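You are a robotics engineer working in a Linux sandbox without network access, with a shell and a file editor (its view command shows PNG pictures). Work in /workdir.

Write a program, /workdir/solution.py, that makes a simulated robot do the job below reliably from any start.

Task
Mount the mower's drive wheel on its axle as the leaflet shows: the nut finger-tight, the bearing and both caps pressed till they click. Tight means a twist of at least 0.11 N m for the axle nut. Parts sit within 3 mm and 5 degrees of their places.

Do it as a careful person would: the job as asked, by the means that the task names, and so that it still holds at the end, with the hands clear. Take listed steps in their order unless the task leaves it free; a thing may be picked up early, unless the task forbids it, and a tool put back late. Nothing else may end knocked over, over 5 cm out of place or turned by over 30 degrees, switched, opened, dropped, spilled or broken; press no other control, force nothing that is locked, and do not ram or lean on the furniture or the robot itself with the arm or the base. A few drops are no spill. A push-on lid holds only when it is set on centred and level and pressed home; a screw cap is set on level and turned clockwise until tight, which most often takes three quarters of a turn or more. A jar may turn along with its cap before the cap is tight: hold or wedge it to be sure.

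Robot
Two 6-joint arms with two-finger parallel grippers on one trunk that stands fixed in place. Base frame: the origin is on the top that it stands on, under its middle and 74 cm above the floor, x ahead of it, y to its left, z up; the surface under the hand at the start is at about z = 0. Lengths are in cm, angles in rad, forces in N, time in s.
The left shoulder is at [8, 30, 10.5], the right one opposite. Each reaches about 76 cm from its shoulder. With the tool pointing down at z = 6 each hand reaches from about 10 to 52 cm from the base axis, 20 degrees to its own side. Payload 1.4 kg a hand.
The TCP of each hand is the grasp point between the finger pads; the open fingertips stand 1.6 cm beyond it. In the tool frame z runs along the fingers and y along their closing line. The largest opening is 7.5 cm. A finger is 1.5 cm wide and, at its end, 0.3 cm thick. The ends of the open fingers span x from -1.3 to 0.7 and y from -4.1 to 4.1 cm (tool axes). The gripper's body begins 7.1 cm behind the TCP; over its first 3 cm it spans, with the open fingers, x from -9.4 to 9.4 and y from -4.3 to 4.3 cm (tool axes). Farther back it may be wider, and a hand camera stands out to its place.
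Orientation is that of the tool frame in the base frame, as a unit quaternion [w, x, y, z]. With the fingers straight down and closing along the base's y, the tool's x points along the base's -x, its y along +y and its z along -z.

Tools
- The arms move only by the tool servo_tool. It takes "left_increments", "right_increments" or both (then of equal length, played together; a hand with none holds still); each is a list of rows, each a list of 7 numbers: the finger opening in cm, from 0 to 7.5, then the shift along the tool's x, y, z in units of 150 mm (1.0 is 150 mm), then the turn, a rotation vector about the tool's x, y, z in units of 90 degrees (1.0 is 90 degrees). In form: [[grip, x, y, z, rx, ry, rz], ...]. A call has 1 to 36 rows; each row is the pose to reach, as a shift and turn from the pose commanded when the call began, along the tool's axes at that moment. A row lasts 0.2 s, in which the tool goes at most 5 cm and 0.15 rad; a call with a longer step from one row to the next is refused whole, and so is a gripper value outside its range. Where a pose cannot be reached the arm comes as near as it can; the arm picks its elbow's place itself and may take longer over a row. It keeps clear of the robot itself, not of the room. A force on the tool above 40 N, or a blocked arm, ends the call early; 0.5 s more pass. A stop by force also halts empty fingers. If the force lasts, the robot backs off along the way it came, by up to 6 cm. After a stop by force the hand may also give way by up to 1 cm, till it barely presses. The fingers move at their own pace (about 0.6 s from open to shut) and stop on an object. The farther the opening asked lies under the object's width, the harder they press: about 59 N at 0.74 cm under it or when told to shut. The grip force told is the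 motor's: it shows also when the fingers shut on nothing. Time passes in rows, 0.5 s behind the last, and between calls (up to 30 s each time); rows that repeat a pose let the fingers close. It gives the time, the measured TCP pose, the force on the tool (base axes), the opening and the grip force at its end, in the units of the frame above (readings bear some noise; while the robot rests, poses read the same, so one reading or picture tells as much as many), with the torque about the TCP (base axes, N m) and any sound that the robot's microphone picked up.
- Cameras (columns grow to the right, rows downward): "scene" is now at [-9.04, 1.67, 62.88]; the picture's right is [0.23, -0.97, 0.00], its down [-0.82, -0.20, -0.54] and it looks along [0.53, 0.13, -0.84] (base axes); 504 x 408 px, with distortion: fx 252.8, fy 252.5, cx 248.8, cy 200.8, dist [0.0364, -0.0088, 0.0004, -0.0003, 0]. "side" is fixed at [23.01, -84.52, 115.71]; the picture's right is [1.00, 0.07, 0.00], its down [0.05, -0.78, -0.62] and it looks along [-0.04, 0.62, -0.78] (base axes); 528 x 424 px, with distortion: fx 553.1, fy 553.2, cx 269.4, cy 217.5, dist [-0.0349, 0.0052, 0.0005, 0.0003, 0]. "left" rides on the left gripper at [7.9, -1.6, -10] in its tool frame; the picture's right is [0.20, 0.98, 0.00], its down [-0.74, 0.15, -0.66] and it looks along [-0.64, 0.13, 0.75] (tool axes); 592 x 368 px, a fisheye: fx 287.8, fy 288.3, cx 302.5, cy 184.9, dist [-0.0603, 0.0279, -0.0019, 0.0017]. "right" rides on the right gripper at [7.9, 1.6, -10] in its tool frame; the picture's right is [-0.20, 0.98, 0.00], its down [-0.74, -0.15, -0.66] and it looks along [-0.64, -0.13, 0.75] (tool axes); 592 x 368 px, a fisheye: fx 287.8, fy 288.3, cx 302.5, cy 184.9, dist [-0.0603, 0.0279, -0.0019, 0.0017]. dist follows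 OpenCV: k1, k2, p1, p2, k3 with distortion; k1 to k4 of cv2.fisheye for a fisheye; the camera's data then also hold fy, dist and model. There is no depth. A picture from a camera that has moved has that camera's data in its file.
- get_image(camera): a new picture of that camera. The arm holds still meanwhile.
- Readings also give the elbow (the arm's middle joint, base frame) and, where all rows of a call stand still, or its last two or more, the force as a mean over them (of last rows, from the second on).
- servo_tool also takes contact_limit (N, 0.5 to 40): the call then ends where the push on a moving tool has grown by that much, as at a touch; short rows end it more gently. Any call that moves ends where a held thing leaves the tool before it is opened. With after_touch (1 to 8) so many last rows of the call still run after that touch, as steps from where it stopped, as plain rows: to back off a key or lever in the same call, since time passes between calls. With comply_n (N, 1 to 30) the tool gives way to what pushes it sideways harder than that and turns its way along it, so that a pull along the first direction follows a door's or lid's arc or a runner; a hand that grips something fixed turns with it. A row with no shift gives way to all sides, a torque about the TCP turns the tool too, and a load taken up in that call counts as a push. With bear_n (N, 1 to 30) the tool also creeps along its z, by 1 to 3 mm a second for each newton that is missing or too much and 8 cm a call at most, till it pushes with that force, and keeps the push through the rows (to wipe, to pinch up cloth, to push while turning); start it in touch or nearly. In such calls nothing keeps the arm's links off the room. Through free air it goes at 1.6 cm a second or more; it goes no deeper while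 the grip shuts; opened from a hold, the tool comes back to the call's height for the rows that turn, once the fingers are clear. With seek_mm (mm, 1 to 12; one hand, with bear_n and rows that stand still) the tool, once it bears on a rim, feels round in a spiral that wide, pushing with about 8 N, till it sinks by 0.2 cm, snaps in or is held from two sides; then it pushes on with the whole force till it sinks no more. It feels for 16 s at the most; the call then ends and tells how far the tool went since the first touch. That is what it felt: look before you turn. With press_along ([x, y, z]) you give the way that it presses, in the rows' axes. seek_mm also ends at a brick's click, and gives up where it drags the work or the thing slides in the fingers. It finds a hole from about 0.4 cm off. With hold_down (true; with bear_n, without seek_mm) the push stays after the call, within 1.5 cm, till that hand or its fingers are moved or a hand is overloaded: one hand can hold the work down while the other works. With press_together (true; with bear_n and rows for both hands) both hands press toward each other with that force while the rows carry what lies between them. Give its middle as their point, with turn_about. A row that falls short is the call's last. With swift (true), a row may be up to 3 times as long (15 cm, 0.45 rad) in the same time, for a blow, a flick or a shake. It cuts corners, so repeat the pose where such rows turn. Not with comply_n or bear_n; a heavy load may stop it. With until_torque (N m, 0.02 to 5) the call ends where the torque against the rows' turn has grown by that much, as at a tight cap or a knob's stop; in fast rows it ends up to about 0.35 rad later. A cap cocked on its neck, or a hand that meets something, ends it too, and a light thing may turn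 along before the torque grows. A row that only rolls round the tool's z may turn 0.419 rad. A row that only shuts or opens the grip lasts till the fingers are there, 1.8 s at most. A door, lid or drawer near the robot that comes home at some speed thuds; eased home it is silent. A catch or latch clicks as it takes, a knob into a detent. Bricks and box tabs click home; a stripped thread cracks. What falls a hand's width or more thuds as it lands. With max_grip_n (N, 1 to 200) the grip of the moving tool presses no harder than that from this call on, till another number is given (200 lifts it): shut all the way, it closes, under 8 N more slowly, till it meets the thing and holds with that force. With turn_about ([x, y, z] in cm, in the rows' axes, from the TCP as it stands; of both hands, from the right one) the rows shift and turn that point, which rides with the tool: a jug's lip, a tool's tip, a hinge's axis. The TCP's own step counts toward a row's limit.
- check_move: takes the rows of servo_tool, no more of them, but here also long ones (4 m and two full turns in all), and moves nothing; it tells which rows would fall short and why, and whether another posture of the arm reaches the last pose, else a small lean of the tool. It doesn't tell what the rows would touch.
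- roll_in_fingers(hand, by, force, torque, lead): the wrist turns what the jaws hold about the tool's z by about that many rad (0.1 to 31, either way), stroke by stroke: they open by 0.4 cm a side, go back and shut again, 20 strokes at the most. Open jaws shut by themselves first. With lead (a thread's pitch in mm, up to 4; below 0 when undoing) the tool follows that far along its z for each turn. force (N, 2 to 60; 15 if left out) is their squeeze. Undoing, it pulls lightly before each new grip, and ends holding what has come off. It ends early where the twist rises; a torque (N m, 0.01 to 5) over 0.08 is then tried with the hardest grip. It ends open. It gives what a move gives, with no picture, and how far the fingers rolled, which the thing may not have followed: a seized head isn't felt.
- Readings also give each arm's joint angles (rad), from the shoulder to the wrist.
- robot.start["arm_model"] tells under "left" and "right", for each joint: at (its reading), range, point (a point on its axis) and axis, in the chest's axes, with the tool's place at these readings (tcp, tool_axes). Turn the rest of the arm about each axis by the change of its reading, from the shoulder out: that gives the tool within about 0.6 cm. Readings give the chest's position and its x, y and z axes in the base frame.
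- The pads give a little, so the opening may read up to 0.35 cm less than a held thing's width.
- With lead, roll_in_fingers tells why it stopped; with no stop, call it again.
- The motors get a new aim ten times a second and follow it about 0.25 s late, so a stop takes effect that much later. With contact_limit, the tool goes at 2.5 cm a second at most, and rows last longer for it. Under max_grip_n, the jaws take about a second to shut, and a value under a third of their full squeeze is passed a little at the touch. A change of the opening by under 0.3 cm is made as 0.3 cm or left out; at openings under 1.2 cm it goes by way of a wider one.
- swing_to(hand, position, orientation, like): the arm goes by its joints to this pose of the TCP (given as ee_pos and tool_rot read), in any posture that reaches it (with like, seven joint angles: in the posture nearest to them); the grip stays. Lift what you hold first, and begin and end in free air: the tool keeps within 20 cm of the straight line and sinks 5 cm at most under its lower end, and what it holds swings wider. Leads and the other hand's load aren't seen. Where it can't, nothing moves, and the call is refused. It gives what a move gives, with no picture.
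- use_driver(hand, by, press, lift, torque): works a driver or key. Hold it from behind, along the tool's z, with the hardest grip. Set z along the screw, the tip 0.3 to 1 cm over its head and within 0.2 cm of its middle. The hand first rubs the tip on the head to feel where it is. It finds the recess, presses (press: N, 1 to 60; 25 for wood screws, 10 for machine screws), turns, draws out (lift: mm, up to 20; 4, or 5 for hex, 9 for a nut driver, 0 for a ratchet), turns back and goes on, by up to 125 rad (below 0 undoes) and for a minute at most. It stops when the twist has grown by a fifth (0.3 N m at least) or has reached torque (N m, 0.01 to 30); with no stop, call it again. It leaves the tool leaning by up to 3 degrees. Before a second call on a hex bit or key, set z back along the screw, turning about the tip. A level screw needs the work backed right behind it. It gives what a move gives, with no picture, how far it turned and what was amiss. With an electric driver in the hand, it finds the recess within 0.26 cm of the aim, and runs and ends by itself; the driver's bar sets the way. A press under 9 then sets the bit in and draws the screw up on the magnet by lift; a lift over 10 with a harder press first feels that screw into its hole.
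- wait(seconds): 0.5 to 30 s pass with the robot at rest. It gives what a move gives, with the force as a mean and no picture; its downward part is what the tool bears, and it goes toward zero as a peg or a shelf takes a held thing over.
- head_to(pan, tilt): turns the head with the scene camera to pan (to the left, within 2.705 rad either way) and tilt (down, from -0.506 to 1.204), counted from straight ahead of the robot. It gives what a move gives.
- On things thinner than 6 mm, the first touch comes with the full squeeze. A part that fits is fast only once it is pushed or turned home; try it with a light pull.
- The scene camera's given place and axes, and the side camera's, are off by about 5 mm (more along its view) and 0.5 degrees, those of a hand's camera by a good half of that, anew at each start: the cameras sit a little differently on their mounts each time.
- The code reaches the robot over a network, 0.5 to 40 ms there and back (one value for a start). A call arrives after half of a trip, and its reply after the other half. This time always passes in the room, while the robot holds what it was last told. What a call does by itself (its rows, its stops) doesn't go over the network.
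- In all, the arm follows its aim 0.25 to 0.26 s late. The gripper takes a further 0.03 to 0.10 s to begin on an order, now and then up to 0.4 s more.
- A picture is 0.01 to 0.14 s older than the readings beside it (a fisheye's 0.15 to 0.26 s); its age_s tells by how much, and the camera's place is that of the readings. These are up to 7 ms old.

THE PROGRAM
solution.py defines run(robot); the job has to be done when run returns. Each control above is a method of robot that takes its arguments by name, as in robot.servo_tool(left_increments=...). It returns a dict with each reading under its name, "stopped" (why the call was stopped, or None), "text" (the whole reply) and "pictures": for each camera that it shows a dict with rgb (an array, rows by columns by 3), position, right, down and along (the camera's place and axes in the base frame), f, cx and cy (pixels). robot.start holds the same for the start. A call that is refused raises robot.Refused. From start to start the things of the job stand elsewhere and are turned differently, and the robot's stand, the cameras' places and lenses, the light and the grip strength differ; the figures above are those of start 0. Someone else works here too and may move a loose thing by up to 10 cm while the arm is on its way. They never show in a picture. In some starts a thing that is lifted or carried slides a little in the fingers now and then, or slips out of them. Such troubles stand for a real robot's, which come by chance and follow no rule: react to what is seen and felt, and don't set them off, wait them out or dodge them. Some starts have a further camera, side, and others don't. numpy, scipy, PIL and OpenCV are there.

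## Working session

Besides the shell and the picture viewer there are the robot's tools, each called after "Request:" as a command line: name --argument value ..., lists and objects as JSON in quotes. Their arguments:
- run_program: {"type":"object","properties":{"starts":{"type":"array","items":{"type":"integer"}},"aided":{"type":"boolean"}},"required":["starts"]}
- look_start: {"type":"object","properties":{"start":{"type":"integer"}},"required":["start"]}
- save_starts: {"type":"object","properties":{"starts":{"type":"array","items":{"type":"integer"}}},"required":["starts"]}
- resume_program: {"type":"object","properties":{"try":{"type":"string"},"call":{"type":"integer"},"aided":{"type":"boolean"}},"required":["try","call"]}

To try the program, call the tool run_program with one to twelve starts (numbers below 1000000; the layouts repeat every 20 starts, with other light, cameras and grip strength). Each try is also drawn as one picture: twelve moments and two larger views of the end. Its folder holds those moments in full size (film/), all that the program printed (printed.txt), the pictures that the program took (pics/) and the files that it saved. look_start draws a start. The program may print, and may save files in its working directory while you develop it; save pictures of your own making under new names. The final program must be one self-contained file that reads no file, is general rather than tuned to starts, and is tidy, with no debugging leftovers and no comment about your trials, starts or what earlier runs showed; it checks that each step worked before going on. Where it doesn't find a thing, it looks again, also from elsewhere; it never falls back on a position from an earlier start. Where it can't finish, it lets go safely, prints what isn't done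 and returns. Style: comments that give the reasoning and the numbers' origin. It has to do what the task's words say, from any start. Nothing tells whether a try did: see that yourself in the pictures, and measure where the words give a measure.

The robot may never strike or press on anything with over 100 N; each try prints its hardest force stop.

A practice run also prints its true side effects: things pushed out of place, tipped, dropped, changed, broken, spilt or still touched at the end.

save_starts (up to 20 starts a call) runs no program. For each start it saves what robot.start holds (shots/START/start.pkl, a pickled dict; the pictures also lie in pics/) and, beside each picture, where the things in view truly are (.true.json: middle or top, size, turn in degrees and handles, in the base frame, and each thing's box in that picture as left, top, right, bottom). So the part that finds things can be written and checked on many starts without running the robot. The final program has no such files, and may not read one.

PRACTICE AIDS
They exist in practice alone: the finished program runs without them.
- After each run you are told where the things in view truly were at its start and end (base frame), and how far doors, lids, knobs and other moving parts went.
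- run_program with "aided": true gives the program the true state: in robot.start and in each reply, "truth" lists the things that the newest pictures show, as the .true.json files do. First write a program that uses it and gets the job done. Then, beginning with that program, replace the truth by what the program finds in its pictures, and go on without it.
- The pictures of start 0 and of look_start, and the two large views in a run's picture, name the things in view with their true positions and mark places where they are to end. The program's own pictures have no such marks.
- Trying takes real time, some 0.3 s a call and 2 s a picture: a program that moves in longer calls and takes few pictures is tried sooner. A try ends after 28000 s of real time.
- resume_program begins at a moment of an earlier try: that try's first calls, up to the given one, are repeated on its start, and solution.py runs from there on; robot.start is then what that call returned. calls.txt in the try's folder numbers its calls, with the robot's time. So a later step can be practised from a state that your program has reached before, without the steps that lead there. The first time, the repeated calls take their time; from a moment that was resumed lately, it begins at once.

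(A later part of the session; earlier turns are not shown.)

```bash
cd /workdir && cat src/c_arm.py src/d_room.py
```

```text
# ---------------------------------------------------------------- an arm

DOWN = frame(turn=(0, np.pi, 0))     # fingers down, the hand camera on the robot's side
JOINTS = [0, 1, 3, 4, 5, 6]          # the third of the seven readings is no joint
ROW_UNITS = np.array([15.] * 3 + [np.pi / 2] * 3)
MOUNTS = {'left': frame((7.84, -1.635, -10.09), (-.5987, -.487, 1.3041)),
          'right': frame((7.84, 1.635, -10.09), (-.5139, -.632, 1.6901))}
GAINS = np.array([8000.] * 3 + [1000.] * 3)      # N cm for each rad that a joint trails its command
# How the real arm differs from its readings, as its camera measures it: six joint offsets, the sag of
# shoulder and wrist, the place (as the head camera has it) and tilt of its foot, the camera's seat on its mount.
ERROR_MEAN = np.r_[[0.] * 6, rad([.44, .78]), [0.] * 3, rad([0, -.9, 0]), [0.] * 6]
ERROR_SPREAD = np.r_[[rad(2.5)] * 6, rad([.2, .25]), 1.5, 1., .15, rad([.3, .3, .01]), .25, .2, .33, [rad(.3)] * 3]
SAG, FOOT, MOUNT = slice(6, 8), slice(8, 14), slice(14, 20)
# What that model leaves unexplained in one picture.
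VIEW_SPREAD = np.r_[[.04] * 3, [rad(.12)] * 3]


class Place:
    """Where a thing rests: x, y, yaw, and a z that takes up the arm's error there. `spread` is the trust in the first guess."""

    def __init__(self, x, y, yaw=0., z=0., spread=(1., 1., .2, .15)):
        self.guess, self.spread = np.array([x, y, yaw, z], float), np.array(spread)
        self.at = self.guess.copy()

    @property
    def pose(self):
        return flat(*self.at)


class Arm:
    """Moves by true poses: what the camera has seen corrects what the motors read."""

    def __init__(self, job, side, start):
        self.job, self.side = job, side
        model, chest = start['arm_model'][side], np.array(start['chest position'])
        self.rest, self.range = np.array(model['at'])[JOINTS], np.array(model['range'])[JOINTS]
        self.range[2, 0] = .35                       # the elbow is straight at 0.24, where the arm cannot be steered
        self.points, self.axes = np.array(model['point'])[JOINTS] + chest, np.array(model['axis'])[JOINTS]
        self.axes /= norm(self.axes, axis=1, keepdims=True)
        self.screws = np.zeros((6, 4, 4))
        self.screws[:, :3, :3] = np.cross(np.eye(3), self.axes[:, None])
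        self.screws[:, :3, 3] = np.cross(self.points, self.axes)
        self.tool = frame(chest + model['tcp'], Rotation.from_matrix(np.transpose(model['tool_axes'])).as_rotvec())
        self.foot = self.points[0, :2]
        self.error, self.views = ERROR_MEAN.copy(), []
        self.grip = 7.5
        self.load, self.hold = None, None            # the part in the fingers and its pose in the tool frame
        self.aim = self.angles                       # joint angles of the commanded pose
        self.lag = np.zeros(6)                       # how far the command must lead for the joints to arrive

    # ---- readings

    def read(self, key):
        return self.job.reply[f'{self.side}_{key}']

    @property
    def reading(self):
        return frame(self.read('ee_pos'), Rotation.from_quat(np.roll(self.read('tool_rot'), -1)).as_rotvec())

    @property
    def angles(self):
        """Joint angles that fit the tool's place, which is read more finely than the joints."""
        return self.inverse(self.reading, np.array(self.read('joint angles'))[JOINTS], 3)[0]

    @property
    def pose(self):
        return self.true_pose(self.angles)

    @property
    def holds(self):
        """Whether the opening fits the part in the fingers; the pads give by up to 0.35 cm. A tumbled part may be caught any way."""
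        opening = self.read('opening')
        return self.load is not None and (opening > .5 if self.load.tumbled else -.45 < opening - self.load.width < .15)

    # ---- kinematics

    def links(self, q):
        a = (q - self.rest)[..., None, None]
        T = np.eye(4) + np.sin(a) * self.screws + (1 - np.cos(a)) * (self.screws @ self.screws)
        for i in range(1, 6):
            T[..., i, :, :] = T[..., i - 1, :, :] @ T[..., i, :, :]
        return T

    def forward(self, q):
        return self.links(q)[..., 5, :, :] @ self.tool

    def slope(self, links):
        """How the tool shifts and turns with each joint."""
        axes = (links[..., :3, :3] @ self.axes[..., None])[..., 0]
        points = put(links, self.points[:, None])[..., 0, :]
        return np.concatenate([np.cross(axes, (links[..., 5:, :, :] @ self.tool)[..., :3, 3] - points), axes], -1)

    def inverse(self, T, q, rounds=20):
        """Damped Newton steps; gives the angles and by how many cm they miss the pose."""
        q = np.broadcast_to(q, T.shape[:-2] + (6,)).copy()
        for _ in range(rounds):
            links = self.links(q)
            now = links[..., 5, :, :] @ self.tool
            miss = np.concatenate([T[..., :3, 3] - now[..., :3, 3], 20 * twist(T @ inv(now))[..., 3:]], -1)
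            if np.abs(miss).max(initial=0) < 1e-3:
                break
            slope = self.slope(links) * np.repeat([1, 20], 3)
            step = np.linalg.solve(slope @ slope.swapaxes(-1, -2) + .3 * np.eye(6), slope @ miss[..., None])[..., 0]
            q += step / np.maximum(1, np.abs(step).max(-1, keepdims=True) / .4)
            q[..., 2] = q[..., 2].clip(.1, 2.75)     # keep the elbow up and bent
        return q, norm(miss, axis=-1)

    def offsets(self, q, error):
        offsets = np.broadcast_to(error[:6], q.shape).copy()
        offsets[..., [1, 3]] += error[SAG] * np.sin(np.cumsum(q[..., 1:4], -1)[..., ::2])      # by each link's slant
        return offsets

    def true_pose(self, q, error=None):
        error = self.error if error is None else error
        foot = flat(*self.foot)
        return foot @ nudge(error[FOOT]) @ inv(foot) @ self.forward(q + self.offsets(q, error))

    def reach(self, T):
        """Angles that bring the real tool to these poses, and the room (rad) left to the joints' ends."""
        foot = flat(*self.foot)
        T = foot @ inv(nudge(self.error[FOOT])) @ inv(foot) @ T
        wrist = put(T, np.array([[-4.4, 0, -16.5]]))[..., 0, :]          # where the last two axes cross
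        bearing = self.bearing(wrist)
        q = np.broadcast_to([0, .6, 1.5, .9, np.pi / 2, 0], T.shape[:-2] + (6,)).copy()
        q[..., 0] = bearing * self.axes[0, 2]
        q[..., 5] = wrap(yaw_of(T @ DOWN) - bearing) * np.sign(self.axes[5, 2])
        q, miss = self.inverse(T, q)
        q = q - self.offsets(q - self.error[:6], self.error)
        room = np.minimum(q - self.range[:, 0], self.range[:, 1] - q).min(-1)
        return q, np.where(miss < .02, room, -1.)

    def roll(self, T):
        """The last joint's angle at these poses, counterclockwise from above."""
        return self.reach(T)[0][..., 5] * np.sign(self.axes[5, 2])

    def allowed(self, T):
        """Whether the guard that keeps the arm off the rest of the robot lets the tool come down to a pose."""
        over, there = self.reach(raised(T, np.array([5., -.3])))[0]
        rows = self.rows(np.r_[np.linspace(self.aim, over, 7)[1:], [there]])
        return 'would meet' not in self.job.call('check_move', **rows)['text']

    def bodies(self, margin=0.):
        """Convex bodies that hold the arm as it stands: foot, upper arm, forearm, wrist and hand."""
        q = self.angles
        joints = put(self.links(q + self.offsets(q, self.error)), self.points[:, None])[:, 0]
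        ball = np.concatenate([ring(np.cos(a), np.sin(a), 10) for a in rad([-75, -40, 0, 40, 75])])
        ends = [(joints[0] - 4 * UP, 4.8), (joints[1], 4.5), (.45 * joints[1] + .55 * joints[2], 3.4), (joints[2], 6.2),
                (joints[3], 4.), (joints[5], 4.5)]
        limbs = [np.r_[a + (r + margin) * ball, b + (s + margin) * ball] for (a, r), (b, s) in zip(ends, ends[1:])]
        return limbs + [put(self.pose, body) for body in finger_bodies(self.grip, margin) + [PALM, WRIST]]

    def bearing(self, points):
        return np.arctan2(points[..., 1] - self.foot[1], points[..., 0] - self.foot[0])

    # ---- pictures and calibration

    def look(self):
        """A picture from the hand, placed as truly as is known, with the gripper masked out."""
        cam = Camera(self.job.call('get_image', camera=self.side)['pictures'][self.side])
        cam.angles = self.inverse(cam.pose @ inv(MOUNTS[self.side]), self.angles, 3)[0]
        cam.opening = self.read('opening')
        self.job.record(self, cam)  # DBG
        return self.placed(cam)

    def camera_pose(self, q):
        return self.true_pose(q) @ MOUNTS[self.side] @ nudge(self.error[MOUNT])

    def placed(self, cam):
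        cam.tool = self.true_pose(cam.angles)
        cam.pose = self.camera_pose(cam.angles)
        cam.hidden[:] = 0
        cam.hide(put(cam.tool, body) for body in finger_bodies(cam.opening, .1) + [PALM])
        return cam

    def learn(self, cam, fit, place):
        """Keeps what a fit says about a thing's pose before the camera (place None: the fingers)."""
        u, s, vt = np.linalg.svd(fit.slope, full_matrices=False)
        slope, miss = s[:, None] * vt, u.T @ fit.miss
        soften = inv(np.linalg.cholesky(np.eye(6) + slope @ np.diag(VIEW_SPREAD ** 2) @ slope.T))
        self.views.append((cam.angles, place, inv(fit.pose) @ cam.pose, soften @ slope, soften @ miss))
        del self.views[12:-24]                       # the first, spread-out views and the newest ones stay

    def calibrate(self):
        """The arm's errors and the things' places that best explain all its pictures."""
        angles, owners, seen, slopes, misses = zip(*self.views)
        angles, seen, slopes, misses = map(np.array, (angles, seen, slopes, misses))
        places = list(dict.fromkeys(p for p in owners if p))
        index = np.array([places.index(p) if p else 0 for p in owners])
        fingers = np.array([p is None for p in owners])[:, None, None]
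        n = len(ERROR_MEAN)
        guess = np.concatenate([ERROR_MEAN] + [p.guess for p in places])
        spread = np.concatenate([ERROR_SPREAD] + [p.spread for p in places])

        def residuals(x):
            tools = self.true_pose(angles, x[:n])
            at = x[n:].reshape(-1, 4)
            things = np.where(fingers, tools, frame(at[:, [0, 1, 3]], at[:, [2]] * UP)[index])
            off = twist(seen @ inv(tools @ MOUNTS[self.side] @ nudge(x[MOUNT])) @ things)
            return np.r_[((slopes @ off[..., None])[..., 0] + misses).ravel(), (x - guess) / spread]

        start = np.concatenate([self.error] + [p.at for p in places])
        result = least_squares(residuals, start, x_scale=spread, loss='soft_l1', f_scale=2.5, max_nfev=12)
        self.error = result.x[:n]
        for place, at in zip(places, result.x[n:].reshape(-1, 4)):
            place.at = at
        self.job.log('calibrate', self.side, np.round(norm(result.fun[:6 * len(angles)].reshape(-1, 6), axis=1), 1)[-12:], 'dq', np.round(np.degrees(self.error[:8]), 2), 'foot', np.round(self.error[8:11], 2), np.round(np.degrees(self.error[11:13]), 2), 'mount', np.round(self.error[14:17], 2), 'last', np.round(places[index[-1]].at, 3))  # DBG

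    # ---- motion

    def rows(self, path):
        steps = twist(inv(self.forward(self.aim)) @ self.forward(path)) / ROW_UNITS
        return {self.side + '_increments': np.c_[np.full(len(path), self.grip), steps].tolist()}

    def send(self, path, rest=0, **options):
        """Commands a list of joint angles, one row each."""
        path = np.clip(np.r_[path, [path[-1]] * rest] if rest else path, self.range[:, 0] + .005, self.range[:, 1] - .005)
        for first in range(0, len(path), 22):        # 22 rows turn by less than half a circle
            piece = path[first:first + 22]
            reply = self.job.call('servo_tool', **self.rows(piece), **options)
            self.aim = piece[-1]
            if reply['stopped']:
                self.aim = self.angles
                raise Trouble(f"the {self.side} arm was stopped: {reply['stopped']}")
            short = reply.get(f'{self.side} hand out of reach, approached as far as the arm can', '')
            if 'would meet' in short or str(len(piece)) in re.findall(r'\d+', short.partition('(')[0]):
                # The robot would count on from a pose that it does not tell, so it is sent to where it is.
                self.aim = self.angles
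                self.job.call('swing_to', hand=self.side, position=self.read('ee_pos'), orientation=self.read('tool_rot'),
                              like=self.read('joint angles'))
                raise Trouble(f'the {self.side} arm fell short: {short}')

    def follow(self, corners, speed=3., turn=.12, rest=0, **options):
        """Runs through these joint angles at up to `speed` cm and `turn` rad a row, easing in and out."""
        corners = np.r_[[self.aim], np.reshape(corners, (-1, 6)) + self.lag]
        path = np.concatenate([np.linspace(a, b, 12, endpoint=False) for a, b in zip(corners, corners[1:])] + [corners[-1:]])
        poses = self.forward(path)
        steps = twist(inv(poses[:-1]) @ poses[1:])
        rows = np.maximum(norm(steps[:, :3], axis=1) / speed, norm(steps[:, 3:], axis=1) / turn)
        length = np.r_[0, np.cumsum(rows + 1e-9)]
        count = int(np.ceil(length[-1])) + (2 if length[-1] > 1 else 0)
        pace = np.minimum(1, np.minimum(np.arange(count) + 1, count - np.arange(count)) * .4)
        when = np.cumsum(pace) / pace.sum() * length[-1]
        self.send(np.stack([np.interp(when, length, column) for column in path.T], 1), rest, **options)

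    def line(self, goal, speed=1.5, rest=0, **options):
        """A straight move of the tool."""
        start = self.wanted
        way = twist(inv(start) @ goal)
        count = 1 + int(norm(way[:3]) + 10 * norm(way[3:]))
        q, room = self.reach(start @ nudge(np.linspace(0, way, count + 1)[1:]))
        if room.min() < -.03:
            raise Trouble(f'the {self.side} arm cannot reach {goal[:3, 3].round(1)}')
        self.follow(q, speed, rest=rest, **options)

    def settle(self, goal, tolerance, tries=5):
        """Comes to rest exactly at a pose.

        Friction leaves each joint up to 0.015 rad short, so the command is led on by what is
        still missing, until the tool is within `tolerance` sideways."""
        q = self.reach(goal)[0]
        self.line(goal, .7, rest=1)
        for _ in range(tries):
            miss = twist(inv(self.pose) @ goal)
            if norm((goal[:3, :3] @ miss[:3]) * [1, 1, .6]) < tolerance and norm(miss[3:]) < rad(1):
                break
            self.steer(q, .8)
            self.follow([q], rest=1)
        self.job.log('  settled', _, np.round(twist(inv(self.pose) @ goal) * [1, 1, 1, 57.3, 57.3, 57.3], 2), 'lag', np.round(self.lag * 1e3, 1))  # DBG
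        if norm((self.pose - goal)[:3, 3]) > 4.5 * tolerance:
            raise Trouble(f'something keeps the {self.side} hand from {goal[:3, 3].round(1)}')

    def steer(self, q, share):
        self.lag = self.lag + (share * (q - self.angles)).clip(-.025, .025)

    def bear(self, force):
        """Presses straight down on what the tool touches.

        The wrist is far softer than the shoulder, so a command that merely lies lower would also
        tip the tool and push it sideways. Here each joint is led by its own share of the torque."""
        q = self.angles
        self.lag = -force * self.slope(self.links(q))[:, 2] / GAINS
        self.follow([q], .6, rest=2)

    @property
    def wanted(self):
        """The pose that the arm was last sent to."""
        return self.true_pose(self.aim - self.lag)

    def lift(self, rise):
        """Up from where the tool really is; at the end of its reach the arm is drawn in as well."""
        pose, self.lag = self.pose, np.zeros(6)
        inward = -flat(0, 0, self.bearing(pose[:3, 3]))[:3, 0]
        goals = frame(rise * (UP + np.outer([0, .3, .6, 1, 2], inward))) @ pose
        self.line(goals[(self.reach(goals)[1] > -.02).argmax()], 1., rest=2)

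    def fingers(self, opening, **options):
        self.grip = float(np.clip(opening, 0, 7.5))
        self.send(np.array([self.aim] * 3), **options)


# ---------------------------------------------------------------- room to move

CELL = .25
MAP_CORNER, MAP_SHAPE = np.array([-30., -95.]), (480, 760)


def cells(points):
    i, j = np.moveaxis(((points[..., :2] - MAP_CORNER) / CELL).round().astype(int), -1, 0)
    return i.clip(0, MAP_SHAPE[0] - 1), j.clip(0, MAP_SHAPE[1] - 1)


def relief(bodies):
    """The height map of convex bodies."""
    heights = np.zeros(MAP_SHAPE, np.float32)
    for points in sorted(bodies, key=lambda points: points[:, 2].max()):
        outline = cv2.convexHull(np.transpose(cells(points)[::-1]).astype(np.int32))
        cv2.fillConvexPoly(heights, outline, float(points[:, 2].max()))
    return heights


def swollen(heights, margin):
    """The same things, wider and higher by a margin; the bare bench stays as it is."""
    size = 2 * int(round(margin / CELL)) + 1
    wide = cv2.dilate(heights, cv2.getStructuringElement(cv2.MORPH_ELLIPSE, (size, size)))
    return np.where(wide > 0, wide + margin, 0)


def overlap(heights, poses, points):
    """How deep (cm) the points reach into the height map, for each pose."""
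    P = put(poses, points)
    return (heights[cells(P)] - P[..., 2]).max(-1).clip(0, 8)


def hand_points(opening, load=None, hold=None):
    bodies = finger_bodies(opening) + [PALM, WRIST]
    if load:
        bodies += [put(hold, ring(r * share, z0, 6 + int(4 * r))) for r, z0, _ in load.shape for share in (.5, .75, 1)]
    return np.concatenate(bodies)


def grasp_pose(tips, yaw, lean=0.):
    """The tool in a part's frame: fingertips astride its axis at this height, tipped about the closing line."""
    yaw, lean = np.broadcast_arrays(yaw, lean)
    tips = frame(np.multiply.outer(tips + .65 * np.abs(np.sin(lean)), UP), np.multiply.outer(yaw, UP))
    return tips @ frame(turn=np.multiply.outer(lean, [0, -1, 0])) @ DOWN @ frame(-TIP * UP)


def leaned(T, bearing, lean):
    """The tool tipped so that its fingers point away from the arm's foot."""
    axis = np.stack([np.sin(bearing), -np.cos(bearing), 0 * bearing], -1)
    T = np.broadcast_to(T, np.shape(lean) + (4, 4))
    return frame(T[..., :3, 3], axis * np.asarray(lean)[..., None]) @ frame(-T[..., :3, 3]) @ T


def travel(arm, goal, heights):
    """To a pose in free air, by the route that best keeps clear: up, drawn in, round, out and down."""
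    first, (last, room) = arm.aim - arm.lag, arm.reach(goal)
    if room < 0:
        raise Trouble(f'the {arm.side} arm cannot reach {goal[:3, 3].round(1)}')
    levels, radii, leans = np.meshgrid([0, 8, 12, 15.5, 19, 24], [99, 42, 34, 27, 21], rad([0, 8, 16, 25, 40, 55]), indexing='ij')
    vias = []
    for end in (arm.true_pose(first), goal):
        way = end[:2, 3] - arm.foot
        shift = np.concatenate([np.minimum(radii / norm(way) - 1, 0)[..., None] * way, (levels - end[2, 3]).clip(0)[..., None]], -1)
        q, room = arm.reach(leaned(frame(shift) @ end, arm.bearing(end[:3, 3]), leans))
        least = (room > .03).argmax(-1)[..., None]               # the least lean that reaches it
        vias.append(np.take_along_axis(q, least[..., None], -2)[(room > .03).any(-1), 0])
    points = hand_points(arm.grip, arm.load, arm.hold)
    maps = [(swollen(heights, margin), weight) for margin, weight in ((.25, 60), (1.5, 8), (3., .7))]

    def cost(a, b, count):
        poses = arm.true_pose(np.linspace(*np.broadcast_arrays(a, b), count))
        length = norm(np.diff(poses[..., :3, 3], axis=0), axis=-1).sum(0) + 4 * norm(a - b, axis=-1)
        low = (1.5 - put(poses, points)[..., 2].min(-1)).clip(0)
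        return length * (1 + (20 * low + sum(w * overlap(m, poses, points) for m, w in maps)).mean(0))

    out, back = cost(first, vias[0], 10), cost(vias[1], last, 10)
    routes = [(cost(first, last, 40), [last])]
    for i in np.argsort(out)[:14]:
        across = out[i] + cost(vias[0][i], vias[1], 20) + back
        routes.append((across.min(), [vias[0][i], vias[1][across.argmin()], last]))
    price, route = min(routes, key=lambda r: r[0])
    arm.job.log('  travel', arm.side, round(price), [np.round(arm.true_pose(q)[:3, 3], 1).tolist() for q in route])  # DBG
    arm.lag = np.zeros(6)
    arm.follow(route, 2.5 if arm.load else 3.5, rest=2)
    if norm((arm.pose - goal)[:3, 3]) > 4:
        arm.aim = arm.angles
        raise Trouble(f'the {arm.side} arm fell short of {goal[:3, 3].round(1)}')
```

```bash
cd /workdir && cat src/b_things.py src/e_finding.py
```

```text
# ---------------------------------------------------------------- the things of the job
# All sizes were measured from pictures of the parts. Each thing's frame stands on its underside,
# on its axis; the base's x runs from the axle to the drive shaft.

BOARD_TOP = 1.8
ARM_TOP = BOARD_TOP + .48            # the red arm that carries axle and shaft
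AXLE_TOP = BOARD_TOP + 6.72
THREAD = 1.22                        # its length; under it the axle is thicker
SHAFT_TOP = BOARD_TOP + 2.59
SHAFT_X = 5.0
BOARD_X, BOARD_Y = (-3.994, 8.354), (-12.948, 9.382)


def base_edges(eye):
    (x0, x1), (y0, y1), z, shaft = BOARD_X, BOARD_Y, BOARD_TOP, (SHAFT_X, 0)
    rows = [edge((x0, y0, z), (x0, y1, z), (-1, 0, 0), LIGHT, 30), edge((x1, y0, z), (x1, y1, z), (1, 0, 0), LIGHT, 30),
            edge((x0, y0, z), (x1, y0, z), (0, -1, 0), LIGHT, 16), edge((x0, y1, z), (x1, y1, z), (0, 1, 0), LIGHT, 16),
            arc(2.0, ARM_TOP, RED, 20, np.pi, np.pi / 2), arc(2.4, ARM_TOP, RED, 20, 0, np.pi / 2, shaft),
            flanks(.6, ARM_TOP + .5, AXLE_TOP - 1.6, eye, ANY, 8), axle_tip_edges(eye),
            flanks(.58, ARM_TOP + .3, SHAFT_TOP - .3, eye, ANY, 5, shaft)]
    rows += [arc(.394, z + .07, (-1, 0, .6), 12, at=(x, y)) for x in (-2.91, 7.27) for y in (-11.87, 8.304)]
    # The lever's detent holes lie on a circle round the shaft.
    rows += [arc(.323, z, DARK, 12, at=(SHAFT_X + 8.6 * np.cos(a), 8.6 * np.sin(a)))
             for a in rad([-73.9, -83.9, -111.9, -121.9, -131.9])]
    return np.concatenate(rows)


def axle_tip_edges(eye):
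    return np.concatenate([arc(.4, AXLE_TOP, ANY, 16), flanks(.5, AXLE_TOP - .9, AXLE_TOP - .3, eye, ANY, 3)])


def shield_edges(eye):
    return np.concatenate([arc(7.2, .2, GREY + DARK, 60), arc(.665, .2, LIGHT - GREY, 16, at=(SHAFT_X, 0)),
                           arc(.652, 1.59, DARK, 14), near(1.21, 1.59, eye, LIGHT, 16), near(1.21, .2, eye, DARK, 16)])


def gear_edges(eye):
    rows = [arc(.6, 1.4, DARK, 16)]
    for a in np.arange(13) * 2 * np.pi / 13:
        out, side = np.array([np.cos(a), np.sin(a), 0]), np.array([-np.sin(a), np.cos(a), 0])
        rows += [edge(1.15 * out + s * .192 * side + 1.4 * UP, 1.45 * out + s * .125 * side + 1.4 * UP, s * side, ANY, 2)
                 for s in (-1, 1)]
        rows.append(arc(1.5, 1.4, ANY, 1, a))
    return np.concatenate(rows)


def pinion_cap_edges(eye):
    return np.concatenate([far(.935, .87, eye, ORANGE, 16), near(.935, 0, eye, ORANGE, 16, 1.4),
                           flanks(.935, .2, .7, eye, ORANGE, 3)])


def wheel_edges(eye):
    return np.concatenate([arc(7.272, 4.1, LIGHT, 48), far(6.848, 4.07, eye, DARK, 30, 2.), arc(2.095, 4.27, ANY, 24),
                           arc(1.44, 4.28, DARK, 20), far(.642, 3.38, eye, DARK, 10, 1.5), near(2.49, 3.31, eye, ANY, 12),
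                           near(2.54, 2.86, eye, ANY, 12), near(2.108, 3.39, eye, ANY, 12)])


def bearing_edges(eye):
    return np.concatenate([far(1.61, 1.14, eye, ANY, 24, 1.7), near(1.61, 1.08, eye, ANY, 16), arc(1.194, 1.2, DARK, 24),
                           arc(.86, 1.2, LIGHT, 20), arc(.64, 1.2, ANY, 16), near(1.39, 0, eye, ANY, 10, 1.)])


def nut_edges(eye):
    rows = [arc(.535, 1.2, ANY, 14), near(1.12, .15, eye, BRASS, 16, 1.7)]
    for a in np.arange(6) * np.pi / 3:
        out, side = np.array([np.cos(a), np.sin(a), 0]), np.array([-np.sin(a), np.cos(a), 0])
        middle = .848 * out + 1.15 * UP
        rows.append(edge(middle - .39 * side, middle + .39 * side, out, ANY, 3))
    return np.concatenate(rows)


def hub_cap_edges(eye):
    return np.concatenate([far(2.495, 2.66, eye, RED, 24), near(2.495, 0, eye, RED, 24, 1.4),
                           flanks(2.495, .4, 2.2, eye, RED, 8)])


class Part:
    def __init__(self, name, edges, shape, repeat, width, tips, seat, entry, x=0.):
        self.name, self.edges = name, edges
        self.upright, self.tumbled, self.slant = self, False, np.eye(4)      # see Fallen
        self.shape = shape                   # stacked cylinders: (radius, from z, to z)
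        self.repeat = repeat                 # turn after which it looks the same (0: round)
        self.width, self.tips = width, tips  # width where it is gripped, height of the fingertips there
        self.opening = min(7.5, width + 2.2)
        self.seat = seat                     # height of its underside when mounted
        self.place = frame((x, 0, seat))     # ... and its pose on the base
        self.entry = entry - seat            # how far over its seat it begins to slide on
        self.radius, self.height = max(s[0] for s in shape), max(s[2] for s in shape)
        self.clearance = self.height - tips + .7                             # how far up from the grip the fingertips clear it

    def bodies(self, T, margin=0.):
        return [put(T, np.r_[ring(r + margin, z0, 24), ring(r + margin, z1, 24)]) for r, z0, z1 in self.shape]


class Wheel(Part):
    def bodies(self, T, margin=0.):
        """Its face lies 1.5 cm under hub and rim. The rim comes in pieces, as bodies are convex."""
        inner, outer = ring(6.8, 4.4 + margin, 24), ring(9.9 + margin, 4.4 + margin, 24)
        rim = [np.r_[inner[[i - 1, i]], outer[[i - 1, i]], outer[[i - 1, i]] * (1, 1, 0)] for i in range(24)]
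        return super().bodies(T, margin) + [put(T, piece) for piece in rim]


SHIELD = Part('dust shield', shield_edges, [(7.2, 0, .2), (1.21, .2, 1.6)], 2 * np.pi, 2.42, .45, ARM_TOP, AXLE_TOP)
GEAR = Part('pinion gear', gear_edges, [(1.5, 0, 1.4)], 2 * np.pi / 13, 2.6, .35, 2.58, SHAFT_TOP, SHAFT_X)
PINION_CAP = Part('pinion cap', pinion_cap_edges, [(.95, 0, 1.)], 0, 1.9, .25, 4.0, SHAFT_TOP, SHAFT_X)
WHEEL = Wheel('drive wheel', wheel_edges, [(9.9, 0, 2.86), (2.6, 2.86, 4.4)], 0, 4.2, 3.68, 2.7, AXLE_TOP - 1.17)
BEARING = Part('wheel bearing', bearing_edges, [(1.39, 0, 1.), (1.6, 1., 1.2)], 0, 3.1, .6, 6.1, AXLE_TOP)
NUT = Part('axle nut', nut_edges, [(1.1, 0, .2), (.88, .2, 1.2)], np.pi / 3, 1.65, .58, 7.37, AXLE_TOP)
HUB_CAP = Part('hub cap', hub_cap_edges, [(2.5, 0, 2.9)], 0, 5.0, 1.2, 6.1, 6.97)
PARTS = [SHIELD, GEAR, PINION_CAP, WHEEL, BEARING, NUT, HUB_CAP]      # in the leaflet's order
PUSH_FITS = [PINION_CAP, BEARING, HUB_CAP]

# ---------------------------------------------------------------- the gripper (tool frame)

TIP = 1.55                           # the fingertips stand this far beyond the TCP
# Cuts through a finger: z, least x, greatest x, thickness outward from its pad.
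FINGER_CUTS = [(TIP, -.6, .65, .3), (-1.3, -3.3, .65, .8), (-3.6, -5.6, .7, 1.75), (-6.5, -9.6, .7, 3.9)]
FINGER_COLOUR = np.array([-1., -.1, .4])


def finger_edges(opening):
    rows = []
    for s in (-1, 1):
        def at(x, y, z):
            return x, s * (opening / 2 + y), z
        rows += [edge(at(.6, .295, 1.3), at(.6, .634, -.6), (0, s, 0), FINGER_COLOUR, 10),
                 edge(at(.6, .788, -1.3), at(.6, 1.742, -3.6), (0, s, 0), FINGER_COLOUR, 12),
                 edge(at(-.65, -.042, 1.3), at(-3.4, .113, -1.5), (0, -s, 0), FINGER_COLOUR, 14),
                 edge(at(.5, 0, TIP), at(-.3, 0, TIP), (0, -s, 0), FINGER_COLOUR, 5),
                 edge(at(.6, .06, 1.512), at(.6, .2, 1.512), UP, FINGER_COLOUR, 3)]
    return np.concatenate(rows)


def slab(cut0, cut1, step):
    """Points on the sides of a body between two rectangles (z, x0, x1, y0, y1)."""
    points = []
    for z, x0, x1, y0, y1 in np.linspace(cut0, cut1, 2 + int(abs(cut1[0] - cut0[0]) / step)):
        xs, ys = (np.linspace(a, b, 2 + int(abs(b - a) / step)) for a, b in ((x0, x1), (y0, y1)))
        points += [(x, y, z) for x in xs for y in (y0, y1)] + [(x, y, z) for x in (x0, x1) for y in ys[1:-1]]
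    return np.array(points)


def finger_bodies(opening, margin=0.):
    bodies = []
    for s in (-1, 1):
        cuts = [(z + margin, x0 - margin, x1 + margin, s * (opening / 2 - margin), s * (opening / 2 + y + margin))
                for z, x0, x1, y in FINGER_CUTS]
        bodies += [slab(a, b, 1.1) for a, b in zip(cuts, cuts[1:])]
    return bodies


PALM = slab((-7., -9.6, 1., -5.5, 5.5), (-10., -9.6, 1., -5.5, 5.5), 2.5)
WRIST = np.r_[slab((-7.1, 1., 9.4, -4.3, 4.3), (-10., 1., 9.4, -4.3, 4.3), 3.1),      # with the camera
              slab((-14., -8.4, 0., -4., 4.), (-24., -8.4, 0., -4., 4.), 5.1)]


# ---------------------------------------------------------------- finding things by their colour

STEP = 2 * CELL
GRID = np.stack(np.meshgrid(*(c + STEP * np.arange(n // 2) for c, n in zip(MAP_CORNER, MAP_SHAPE)), 0., indexing='ij'), -1)[:, :, 0]
# Each part's mean colour against the wood (see Plan), and how far that varies with view and gloss.
COLOURS = {SHIELD: ((-.21, -.20, -.45), (.04, .04, .15)), GEAR: ((-.17, -.15, -.3), (.05, .05, .25)),
           PINION_CAP: ((.3, .52, .25), (.13, .22, .22)), WHEEL: ((-.22, -.19, .53), (.05, .05, .22)),
           BEARING: ((-.17, -.14, .12), (.04, .04, .24)), NUT: ((0., .48, -.14), (.06, .17, .3)),
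           HUB_CAP: ((1.05, -.21, -.15), (.25, .08, .4))}


def ramp(value, zero, one):
    return np.clip((value - zero) / (one - zero), 0, 1)


def mean_over(values, weights, inner, outer):
    """Weighted mean over a ring (radii in cm) round each cell, and the share of the ring that had weight."""
    a = STEP * np.arange(-int(outer / STEP) - 1, int(outer / STEP) + 2)
    r = np.hypot(a, a[:, None])
    kernel = ramp(r, outer + STEP / 2, outer - STEP / 2) * (ramp(r, inner - STEP / 2, inner + STEP / 2) if inner else 1)
    kernel, weights = np.float32(kernel / kernel.sum()), np.float32(weights)
    share = cv2.filter2D(weights, -1, kernel)
    return cv2.filter2D(values * weights[..., None], -1, kernel) / np.maximum(share, .02)[..., None], share


def peaks(values, apart):
    return values >= cv2.dilate(np.float32(values), np.ones((2 * int(apart / STEP) + 1,) * 2)) - 1e-6


class Plan:
    """A picture laid flat on the bench.

    Colours are logarithms (red over green, green over blue, brightness) counted from those of the
    bare wood, which makes them independent of the light and of the camera's colour cast."""

    def __init__(self, cam, known=()):
        self.cam, self.eye = cam, cam.pose[:3, 3]
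        light = np.log(cv2.GaussianBlur(cam.rgb, (0, 0), 1.2 if cam.fisheye else .6) + 4)
        tones = np.dstack([light[..., 0] - light[..., 1], light[..., 1] - light[..., 2], light.mean(-1)])
        uv = cam.project(GRID)
        self.seen = cam.sees(uv) & (norm(GRID - self.eye, axis=-1) < 2.6 * self.eye[2])
        self.seen &= sample(cam.cover(known), uv, cv2.INTER_NEAREST) == 0
        # The wood is the reddest large surface before the robot.
        ahead = sample(tones, uv)[self.seen & (norm(GRID - (10, 0, 0), axis=-1) < 62) & (GRID[..., 0] > -10)]
        if len(ahead):
            tones -= np.median(ahead[ahead[:, 0] > np.percentile(ahead[:, 0], 90) - .15], axis=0)
        self.tones = sample(tones, uv)
        # Grey things and walls lie 0.2 under the wood in red; the pegboard is 0.2 yellower.
        red, yellow, _ = cv2.split(cv2.GaussianBlur(tones, (0, 0), 1.))
        pegboard = cv2.GaussianBlur((yellow - red).clip(-.2, .25), (0, 0), 2.5) > .105
        self.wood_pixels = np.uint8((red > -.125) & (red < .2) & (np.abs(yellow - red) < .2) & ~pegboard)
        self.wood = self.seen & (sample(self.wood_pixels, uv, cv2.INTER_NEAREST) > 0)

    def beneath(self, cell, height):
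        """The place (x, y) of something this high that covers a cell."""
        return (self.eye + (cell - self.eye) * (1 - height / self.eye[2]))[..., :2]

    def spots(self, part):
        """Patches of the part's size and colour with wood round them, as (likeness, place)."""
        colour, give = np.array(COLOURS[part])
        height = part.height * (1 if part is WHEEL else .6)      # the wheel shows by its light top
        radius = part.radius / (1 - height / self.eye[2])
        inside, visible = mean_over(self.tones, self.seen, 0, .8 * radius)
        clear = radius + .6 * part.height + .5
        around, wood = mean_over(self.tones, self.wood, clear, clear + 2)
        wood += .75 * (1 - mean_over(self.tones, self.seen, clear, clear + 2)[1])    # what is hidden may be wood
        seen, wanted = (inside - around) / give, colour / give
        strength = seen @ wanted / (wanted @ wanted)
        likeness = ramp(wood, .5, .97) * ramp(visible, .3, .85) * ramp(strength, .3, .6)
        likeness *= np.exp(-((seen - wanted) ** 2).sum(-1) / 10)
        found = peaks(strength * (likeness > .03), part.radius + 1) & (likeness > .03)
        spots = zip(likeness[found], self.beneath(GRID[found], height))
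        return [self.wheel(*spot) if part is WHEEL else spot for spot in spots]

    def wheel(self, likeness, at):
        """The wheel seldom has bare wood all round it, so its edges decide: they score over 50, those of other things under 40."""
        pose = scan(self.cam, flat(*at), WHEEL.edges(self.cam.eye(flat(*at))), lattice(4.5, .3), 2)[1]
        fit = Fit(self.cam, WHEEL.edges, pose, np.r_[.5, .5, .3, rad([1, 1, .01])])
        return (np.tanh(fit.merit / 55), fit.pose[:2, 3]) if fit.merit > 40 else (likeness / 2, at)

    def board(self):
        """The best fit of the base round the reddest patches: one of them is its arm."""
        red = mean_over(self.tones * self.seen[..., None], np.ones_like(self.seen), 0, 4.5)[0][..., 0]
        found = peaks(red, 5) & (red > .1)
        tries = []
        for middle in self.beneath(GRID[found][np.argsort(-red[found])[:4]], ARM_TOP):
            for yaw in rad(np.arange(0, 360, 4)):
                T = flat(*middle, yaw) @ flat(-SHAFT_X / 2, 0)
                tries.append(scan(self.cam, T, base_edges(self.cam.eye(T)), lattice(1.6, .4)))
        if tries:
            return Fit(self.cam, base_edges, max(tries, key=lambda t: t[0])[1], np.r_[1, 1, .01, rad([.05, .05, 3])], (3, 2, 1.5))


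def map_clutter(plans, bodies):
    """How high the things on and round the bench may be, leaving out these known bodies.

    A ray that ends on wood met nothing on its way, so whatever stands on a cell ends under the
    lowest such ray. What is out of sight is taken to be free over a cell, and for a whole cell to
    be like the nearest one in sight."""
    levels = np.array([0, 1, 2, 3.5, 5, 7, 9, 12, 15, 19, 24, 30, 38, 50])
    seen, free = np.zeros((2, len(levels) - 1) + GRID.shape[:2], bool)
    for plan in plans:
        # Small patches of wood colour are pictures on a leaflet or glints on a can.
        _, labels, sizes, _ = cv2.connectedComponentsWithStats(cv2.morphologyEx(plan.wood_pixels, cv2.MORPH_OPEN, np.ones((4, 4))))
        bare = np.uint8((labels > 0) & (sizes[labels, cv2.CC_STAT_AREA] > 500)) | plan.cam.cover(bodies)
        for k, z in enumerate(levels[:-1]):
            uv = plan.cam.project(GRID + z * UP)
            sees = plan.cam.sees(uv)
            seen[k] |= sees
            free[k] |= sees & (sample(bare, uv, cv2.INTER_NEAREST) > 0)
    heights = levels[np.logical_and.accumulate(seen & ~free).sum(0)]
    heights = heights[tuple(distance_transform_edt(~seen[0], return_distances=False, return_indices=True))]
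    heights = cv2.morphologyEx(np.float32(heights), cv2.MORPH_OPEN, np.ones((2, 2)))       # drops specks of grain
    return heights.repeat(2, 0).repeat(2, 1)


# ---------------------------------------------------------------- parts that have fallen

# The small parts can tumble. For each: the colour of its outline, and its two ends as radius, height and
# radius of the dark middle.
TUMBLING = {GEAR: (ANY, (1.42, 0, .6), (1.42, 1.4, .6)), PINION_CAP: (ORANGE, (.92, 0, .64), (.92, .87, 0)),
            BEARING: (ANY, (1.39, 0, 1.19), (1.6, 1.17, 1.19)), NUT: (BRASS, (1.1, 0, .53), (.88, 1.17, .53)),
            HUB_CAP: (RED, (2.48, 0, 2.17), (2.48, 2.68, 0))}
TILTS = (0, 27, 82, 102, 153, 180)       # degrees: on either end, flat or leaning, and on the side, which slopes either way
LEANS = rad(np.arange(-38, 47, 4))       # how far the hand can tip over the bench before palm or camera touch it


def tumbled_edges(part, eye):
    """A small part from any side: its outline, and the rim and hole of the end that shows."""
    colour, *ends = TUMBLING[part]
    rows = [flanks(min(ends)[0], .2 * part.height, .75 * part.height, eye, colour, 6)]
    for (radius, z, hole), way in zip(ends, (-1, 1)):
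        shows = way * (eye[2] - z) / norm(eye)
        rows.append(near(radius, z, eye, ANY if shows > .1 else colour, 14))
        if shows > .1:
            rows.append(far(radius, z, eye, colour, 14))
        if shows > .2 and hole:
            rows.append(arc(hole, z, DARK, 14))
    return np.concatenate(rows)


def grounded(part, pose):
    """The shift that sets a part at this pose down on the bench."""
    return frame(-np.concatenate(part.bodies(pose))[:, 2].min() * UP)


def ways_to_lie(part, step):
    """Each way (edge model, pose) for a part to lie on the origin, turned in steps of so many degrees."""
    for tilt in TILTS if part in TUMBLING else (0, 9, 18, 28):           # the wide ones can only lean
        # A cap shows its underside only by the hole, so the rest of the model must be the same either way up.
        edges = partial(tumbled_edges, part) if tilt > 45 or part in (PINION_CAP, HUB_CAP) else part.edges
        for yaw in np.arange(0, 360, step if 45 < tilt < 135 else 45 if tilt % 180 else 100 if part.repeat else 360):
            T = flat(0, 0, rad(yaw)) @ frame(turn=(0, rad(tilt), 0)) @ frame(-part.height / 2 * UP)
            yield edges, grounded(part, T) @ T


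def bedded(cams, part, edges, T, spots, supports):
    """These spots, each raised until a part that lies there in this way rests on something; and how well its edges show there."""
    points = np.concatenate(part.bodies(T, -.2))[::2]
    spots = np.c_[spots[:, :2], (supports[cells(points + spots[:, None])] - points[:, 2]).max(1)]
    middle = frame(spots[len(spots) // 2]) @ T
    return spots, sum(strengths(cam, middle, edges(cam.eye(middle)), spots - spots[len(spots) // 2], 1.5) for cam in cams)


def likely_spots(cams, part, at, supports):
    """The few points within 10 cm of a place where a small part's outline shows best."""
    spots = lattice(10, .2) + at
    score = np.max([bedded(cams, part, *way, spots, supports)[1] for way in ways_to_lie(part, 30)], 0)
    best = peaks(score.reshape(101, 101), 5).ravel()
    return spots[best][np.argsort(-score[best])[:4]]


def make_out(cams, part, at, supports):
    """Tries every way for a part to lie near a point; gives the fits of the one that the pictures bear out best."""
    ways = []
    for edges, T in ways_to_lie(part, 15):
        if part in TUMBLING:
            spots, score = bedded(cams, part, edges, T, lattice(1., .1) + at, supports)
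            start, shifts, blur = frame(spots[score.argmax()]) @ T, lattice(.6, .1), 1.2
        else:
            start, shifts, blur = flat(*at[:2]) @ T, lattice(6, .3, [0, 1.2, 2.4, 3.6]), 3
        ways.append([Fit(cam, edges, scan(cam, start, edges(cam.eye(start)), shifts, blur)[1], np.r_[[.2] * 3, rad([6, 6, 6])],
                         (4 * blur, 3 * blur, 2 * blur, 2, 1.5)) for cam in cams])
    return max(ways, key=merit)


def merit(fits):
    return np.mean([fit.merit for fit in fits])


class Fallen(Part):
    """A part as it lies after a fall. Its frame is level, on the bench under the grip, with x toward the part's top."""

    def __init__(self, part, pose):
        points, grip = np.concatenate(part.bodies(pose)), put(pose, (part.tips + .3) * UP[None])[0]
        low, high, tumbled = points[:, 2].min(), points[:, 2].max(), pose[2, 2] < .7
        self.rests = Place(*grip[:2], np.arctan2(pose[1, 2], pose[0, 2]), spread=(1., 1., .2, .5))
        self.lie = inv(self.rests.pose) @ pose
        super().__init__('fallen ' + part.name, self.lying_edges, [(norm(points[:, :2] - grip[:2], axis=1).max(), low, high)], .2,
                         2. if part is NUT else part.width,      # the nut may be caught anywhere from its flats to its flange
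                         max(low + .3, grip[2] - 1) if tumbled else grip[2] - .3, part.seat, 0)
        self.upright, self.tumbled, self.place = part, tumbled, part.place @ inv(self.lie)
        if not tumbled:                  # one that only leans is gripped along its own axis
            self.slant = self.lie @ frame((part.tips - self.tips) * UP)

    def lying_edges(self, eye):
        eye = put(inv(self.lie), eye[None])[0]
        model = tumbled_edges(self.upright, eye) if self.tumbled else self.upright.edges(eye)
        return np.c_[put(self.lie, model[:, :3]), model[:, 3:6] @ self.lie[:3, :3].T, model[:, 6:9] @ self.lie[:3, :3].T, model[:, 9:]]

    def tilts(self, holds):
        """How far it is from upright when the hand that holds it so takes each of the LEANS."""
        return np.arccos(((holds @ self.lie)[..., :3, 2] @ grasp_pose(0, 0, LEANS)[:, 2, :3].T).clip(-1, 1))

    def righted(self, hold):
        """The held part and its hold anew, with the hand tipped so that it comes nearest to upright."""
        if not self.tumbled:
            return self.upright, hold @ self.lie
        tool = grasp_pose(0, 0, LEANS[self.tilts(hold).argmin()])
        tool = grounded(self.upright, tool @ hold @ self.lie) @ tool
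        load = Fallen(self.upright, tool @ hold @ self.lie)
        return load, inv(tool) @ load.rests.pose
```

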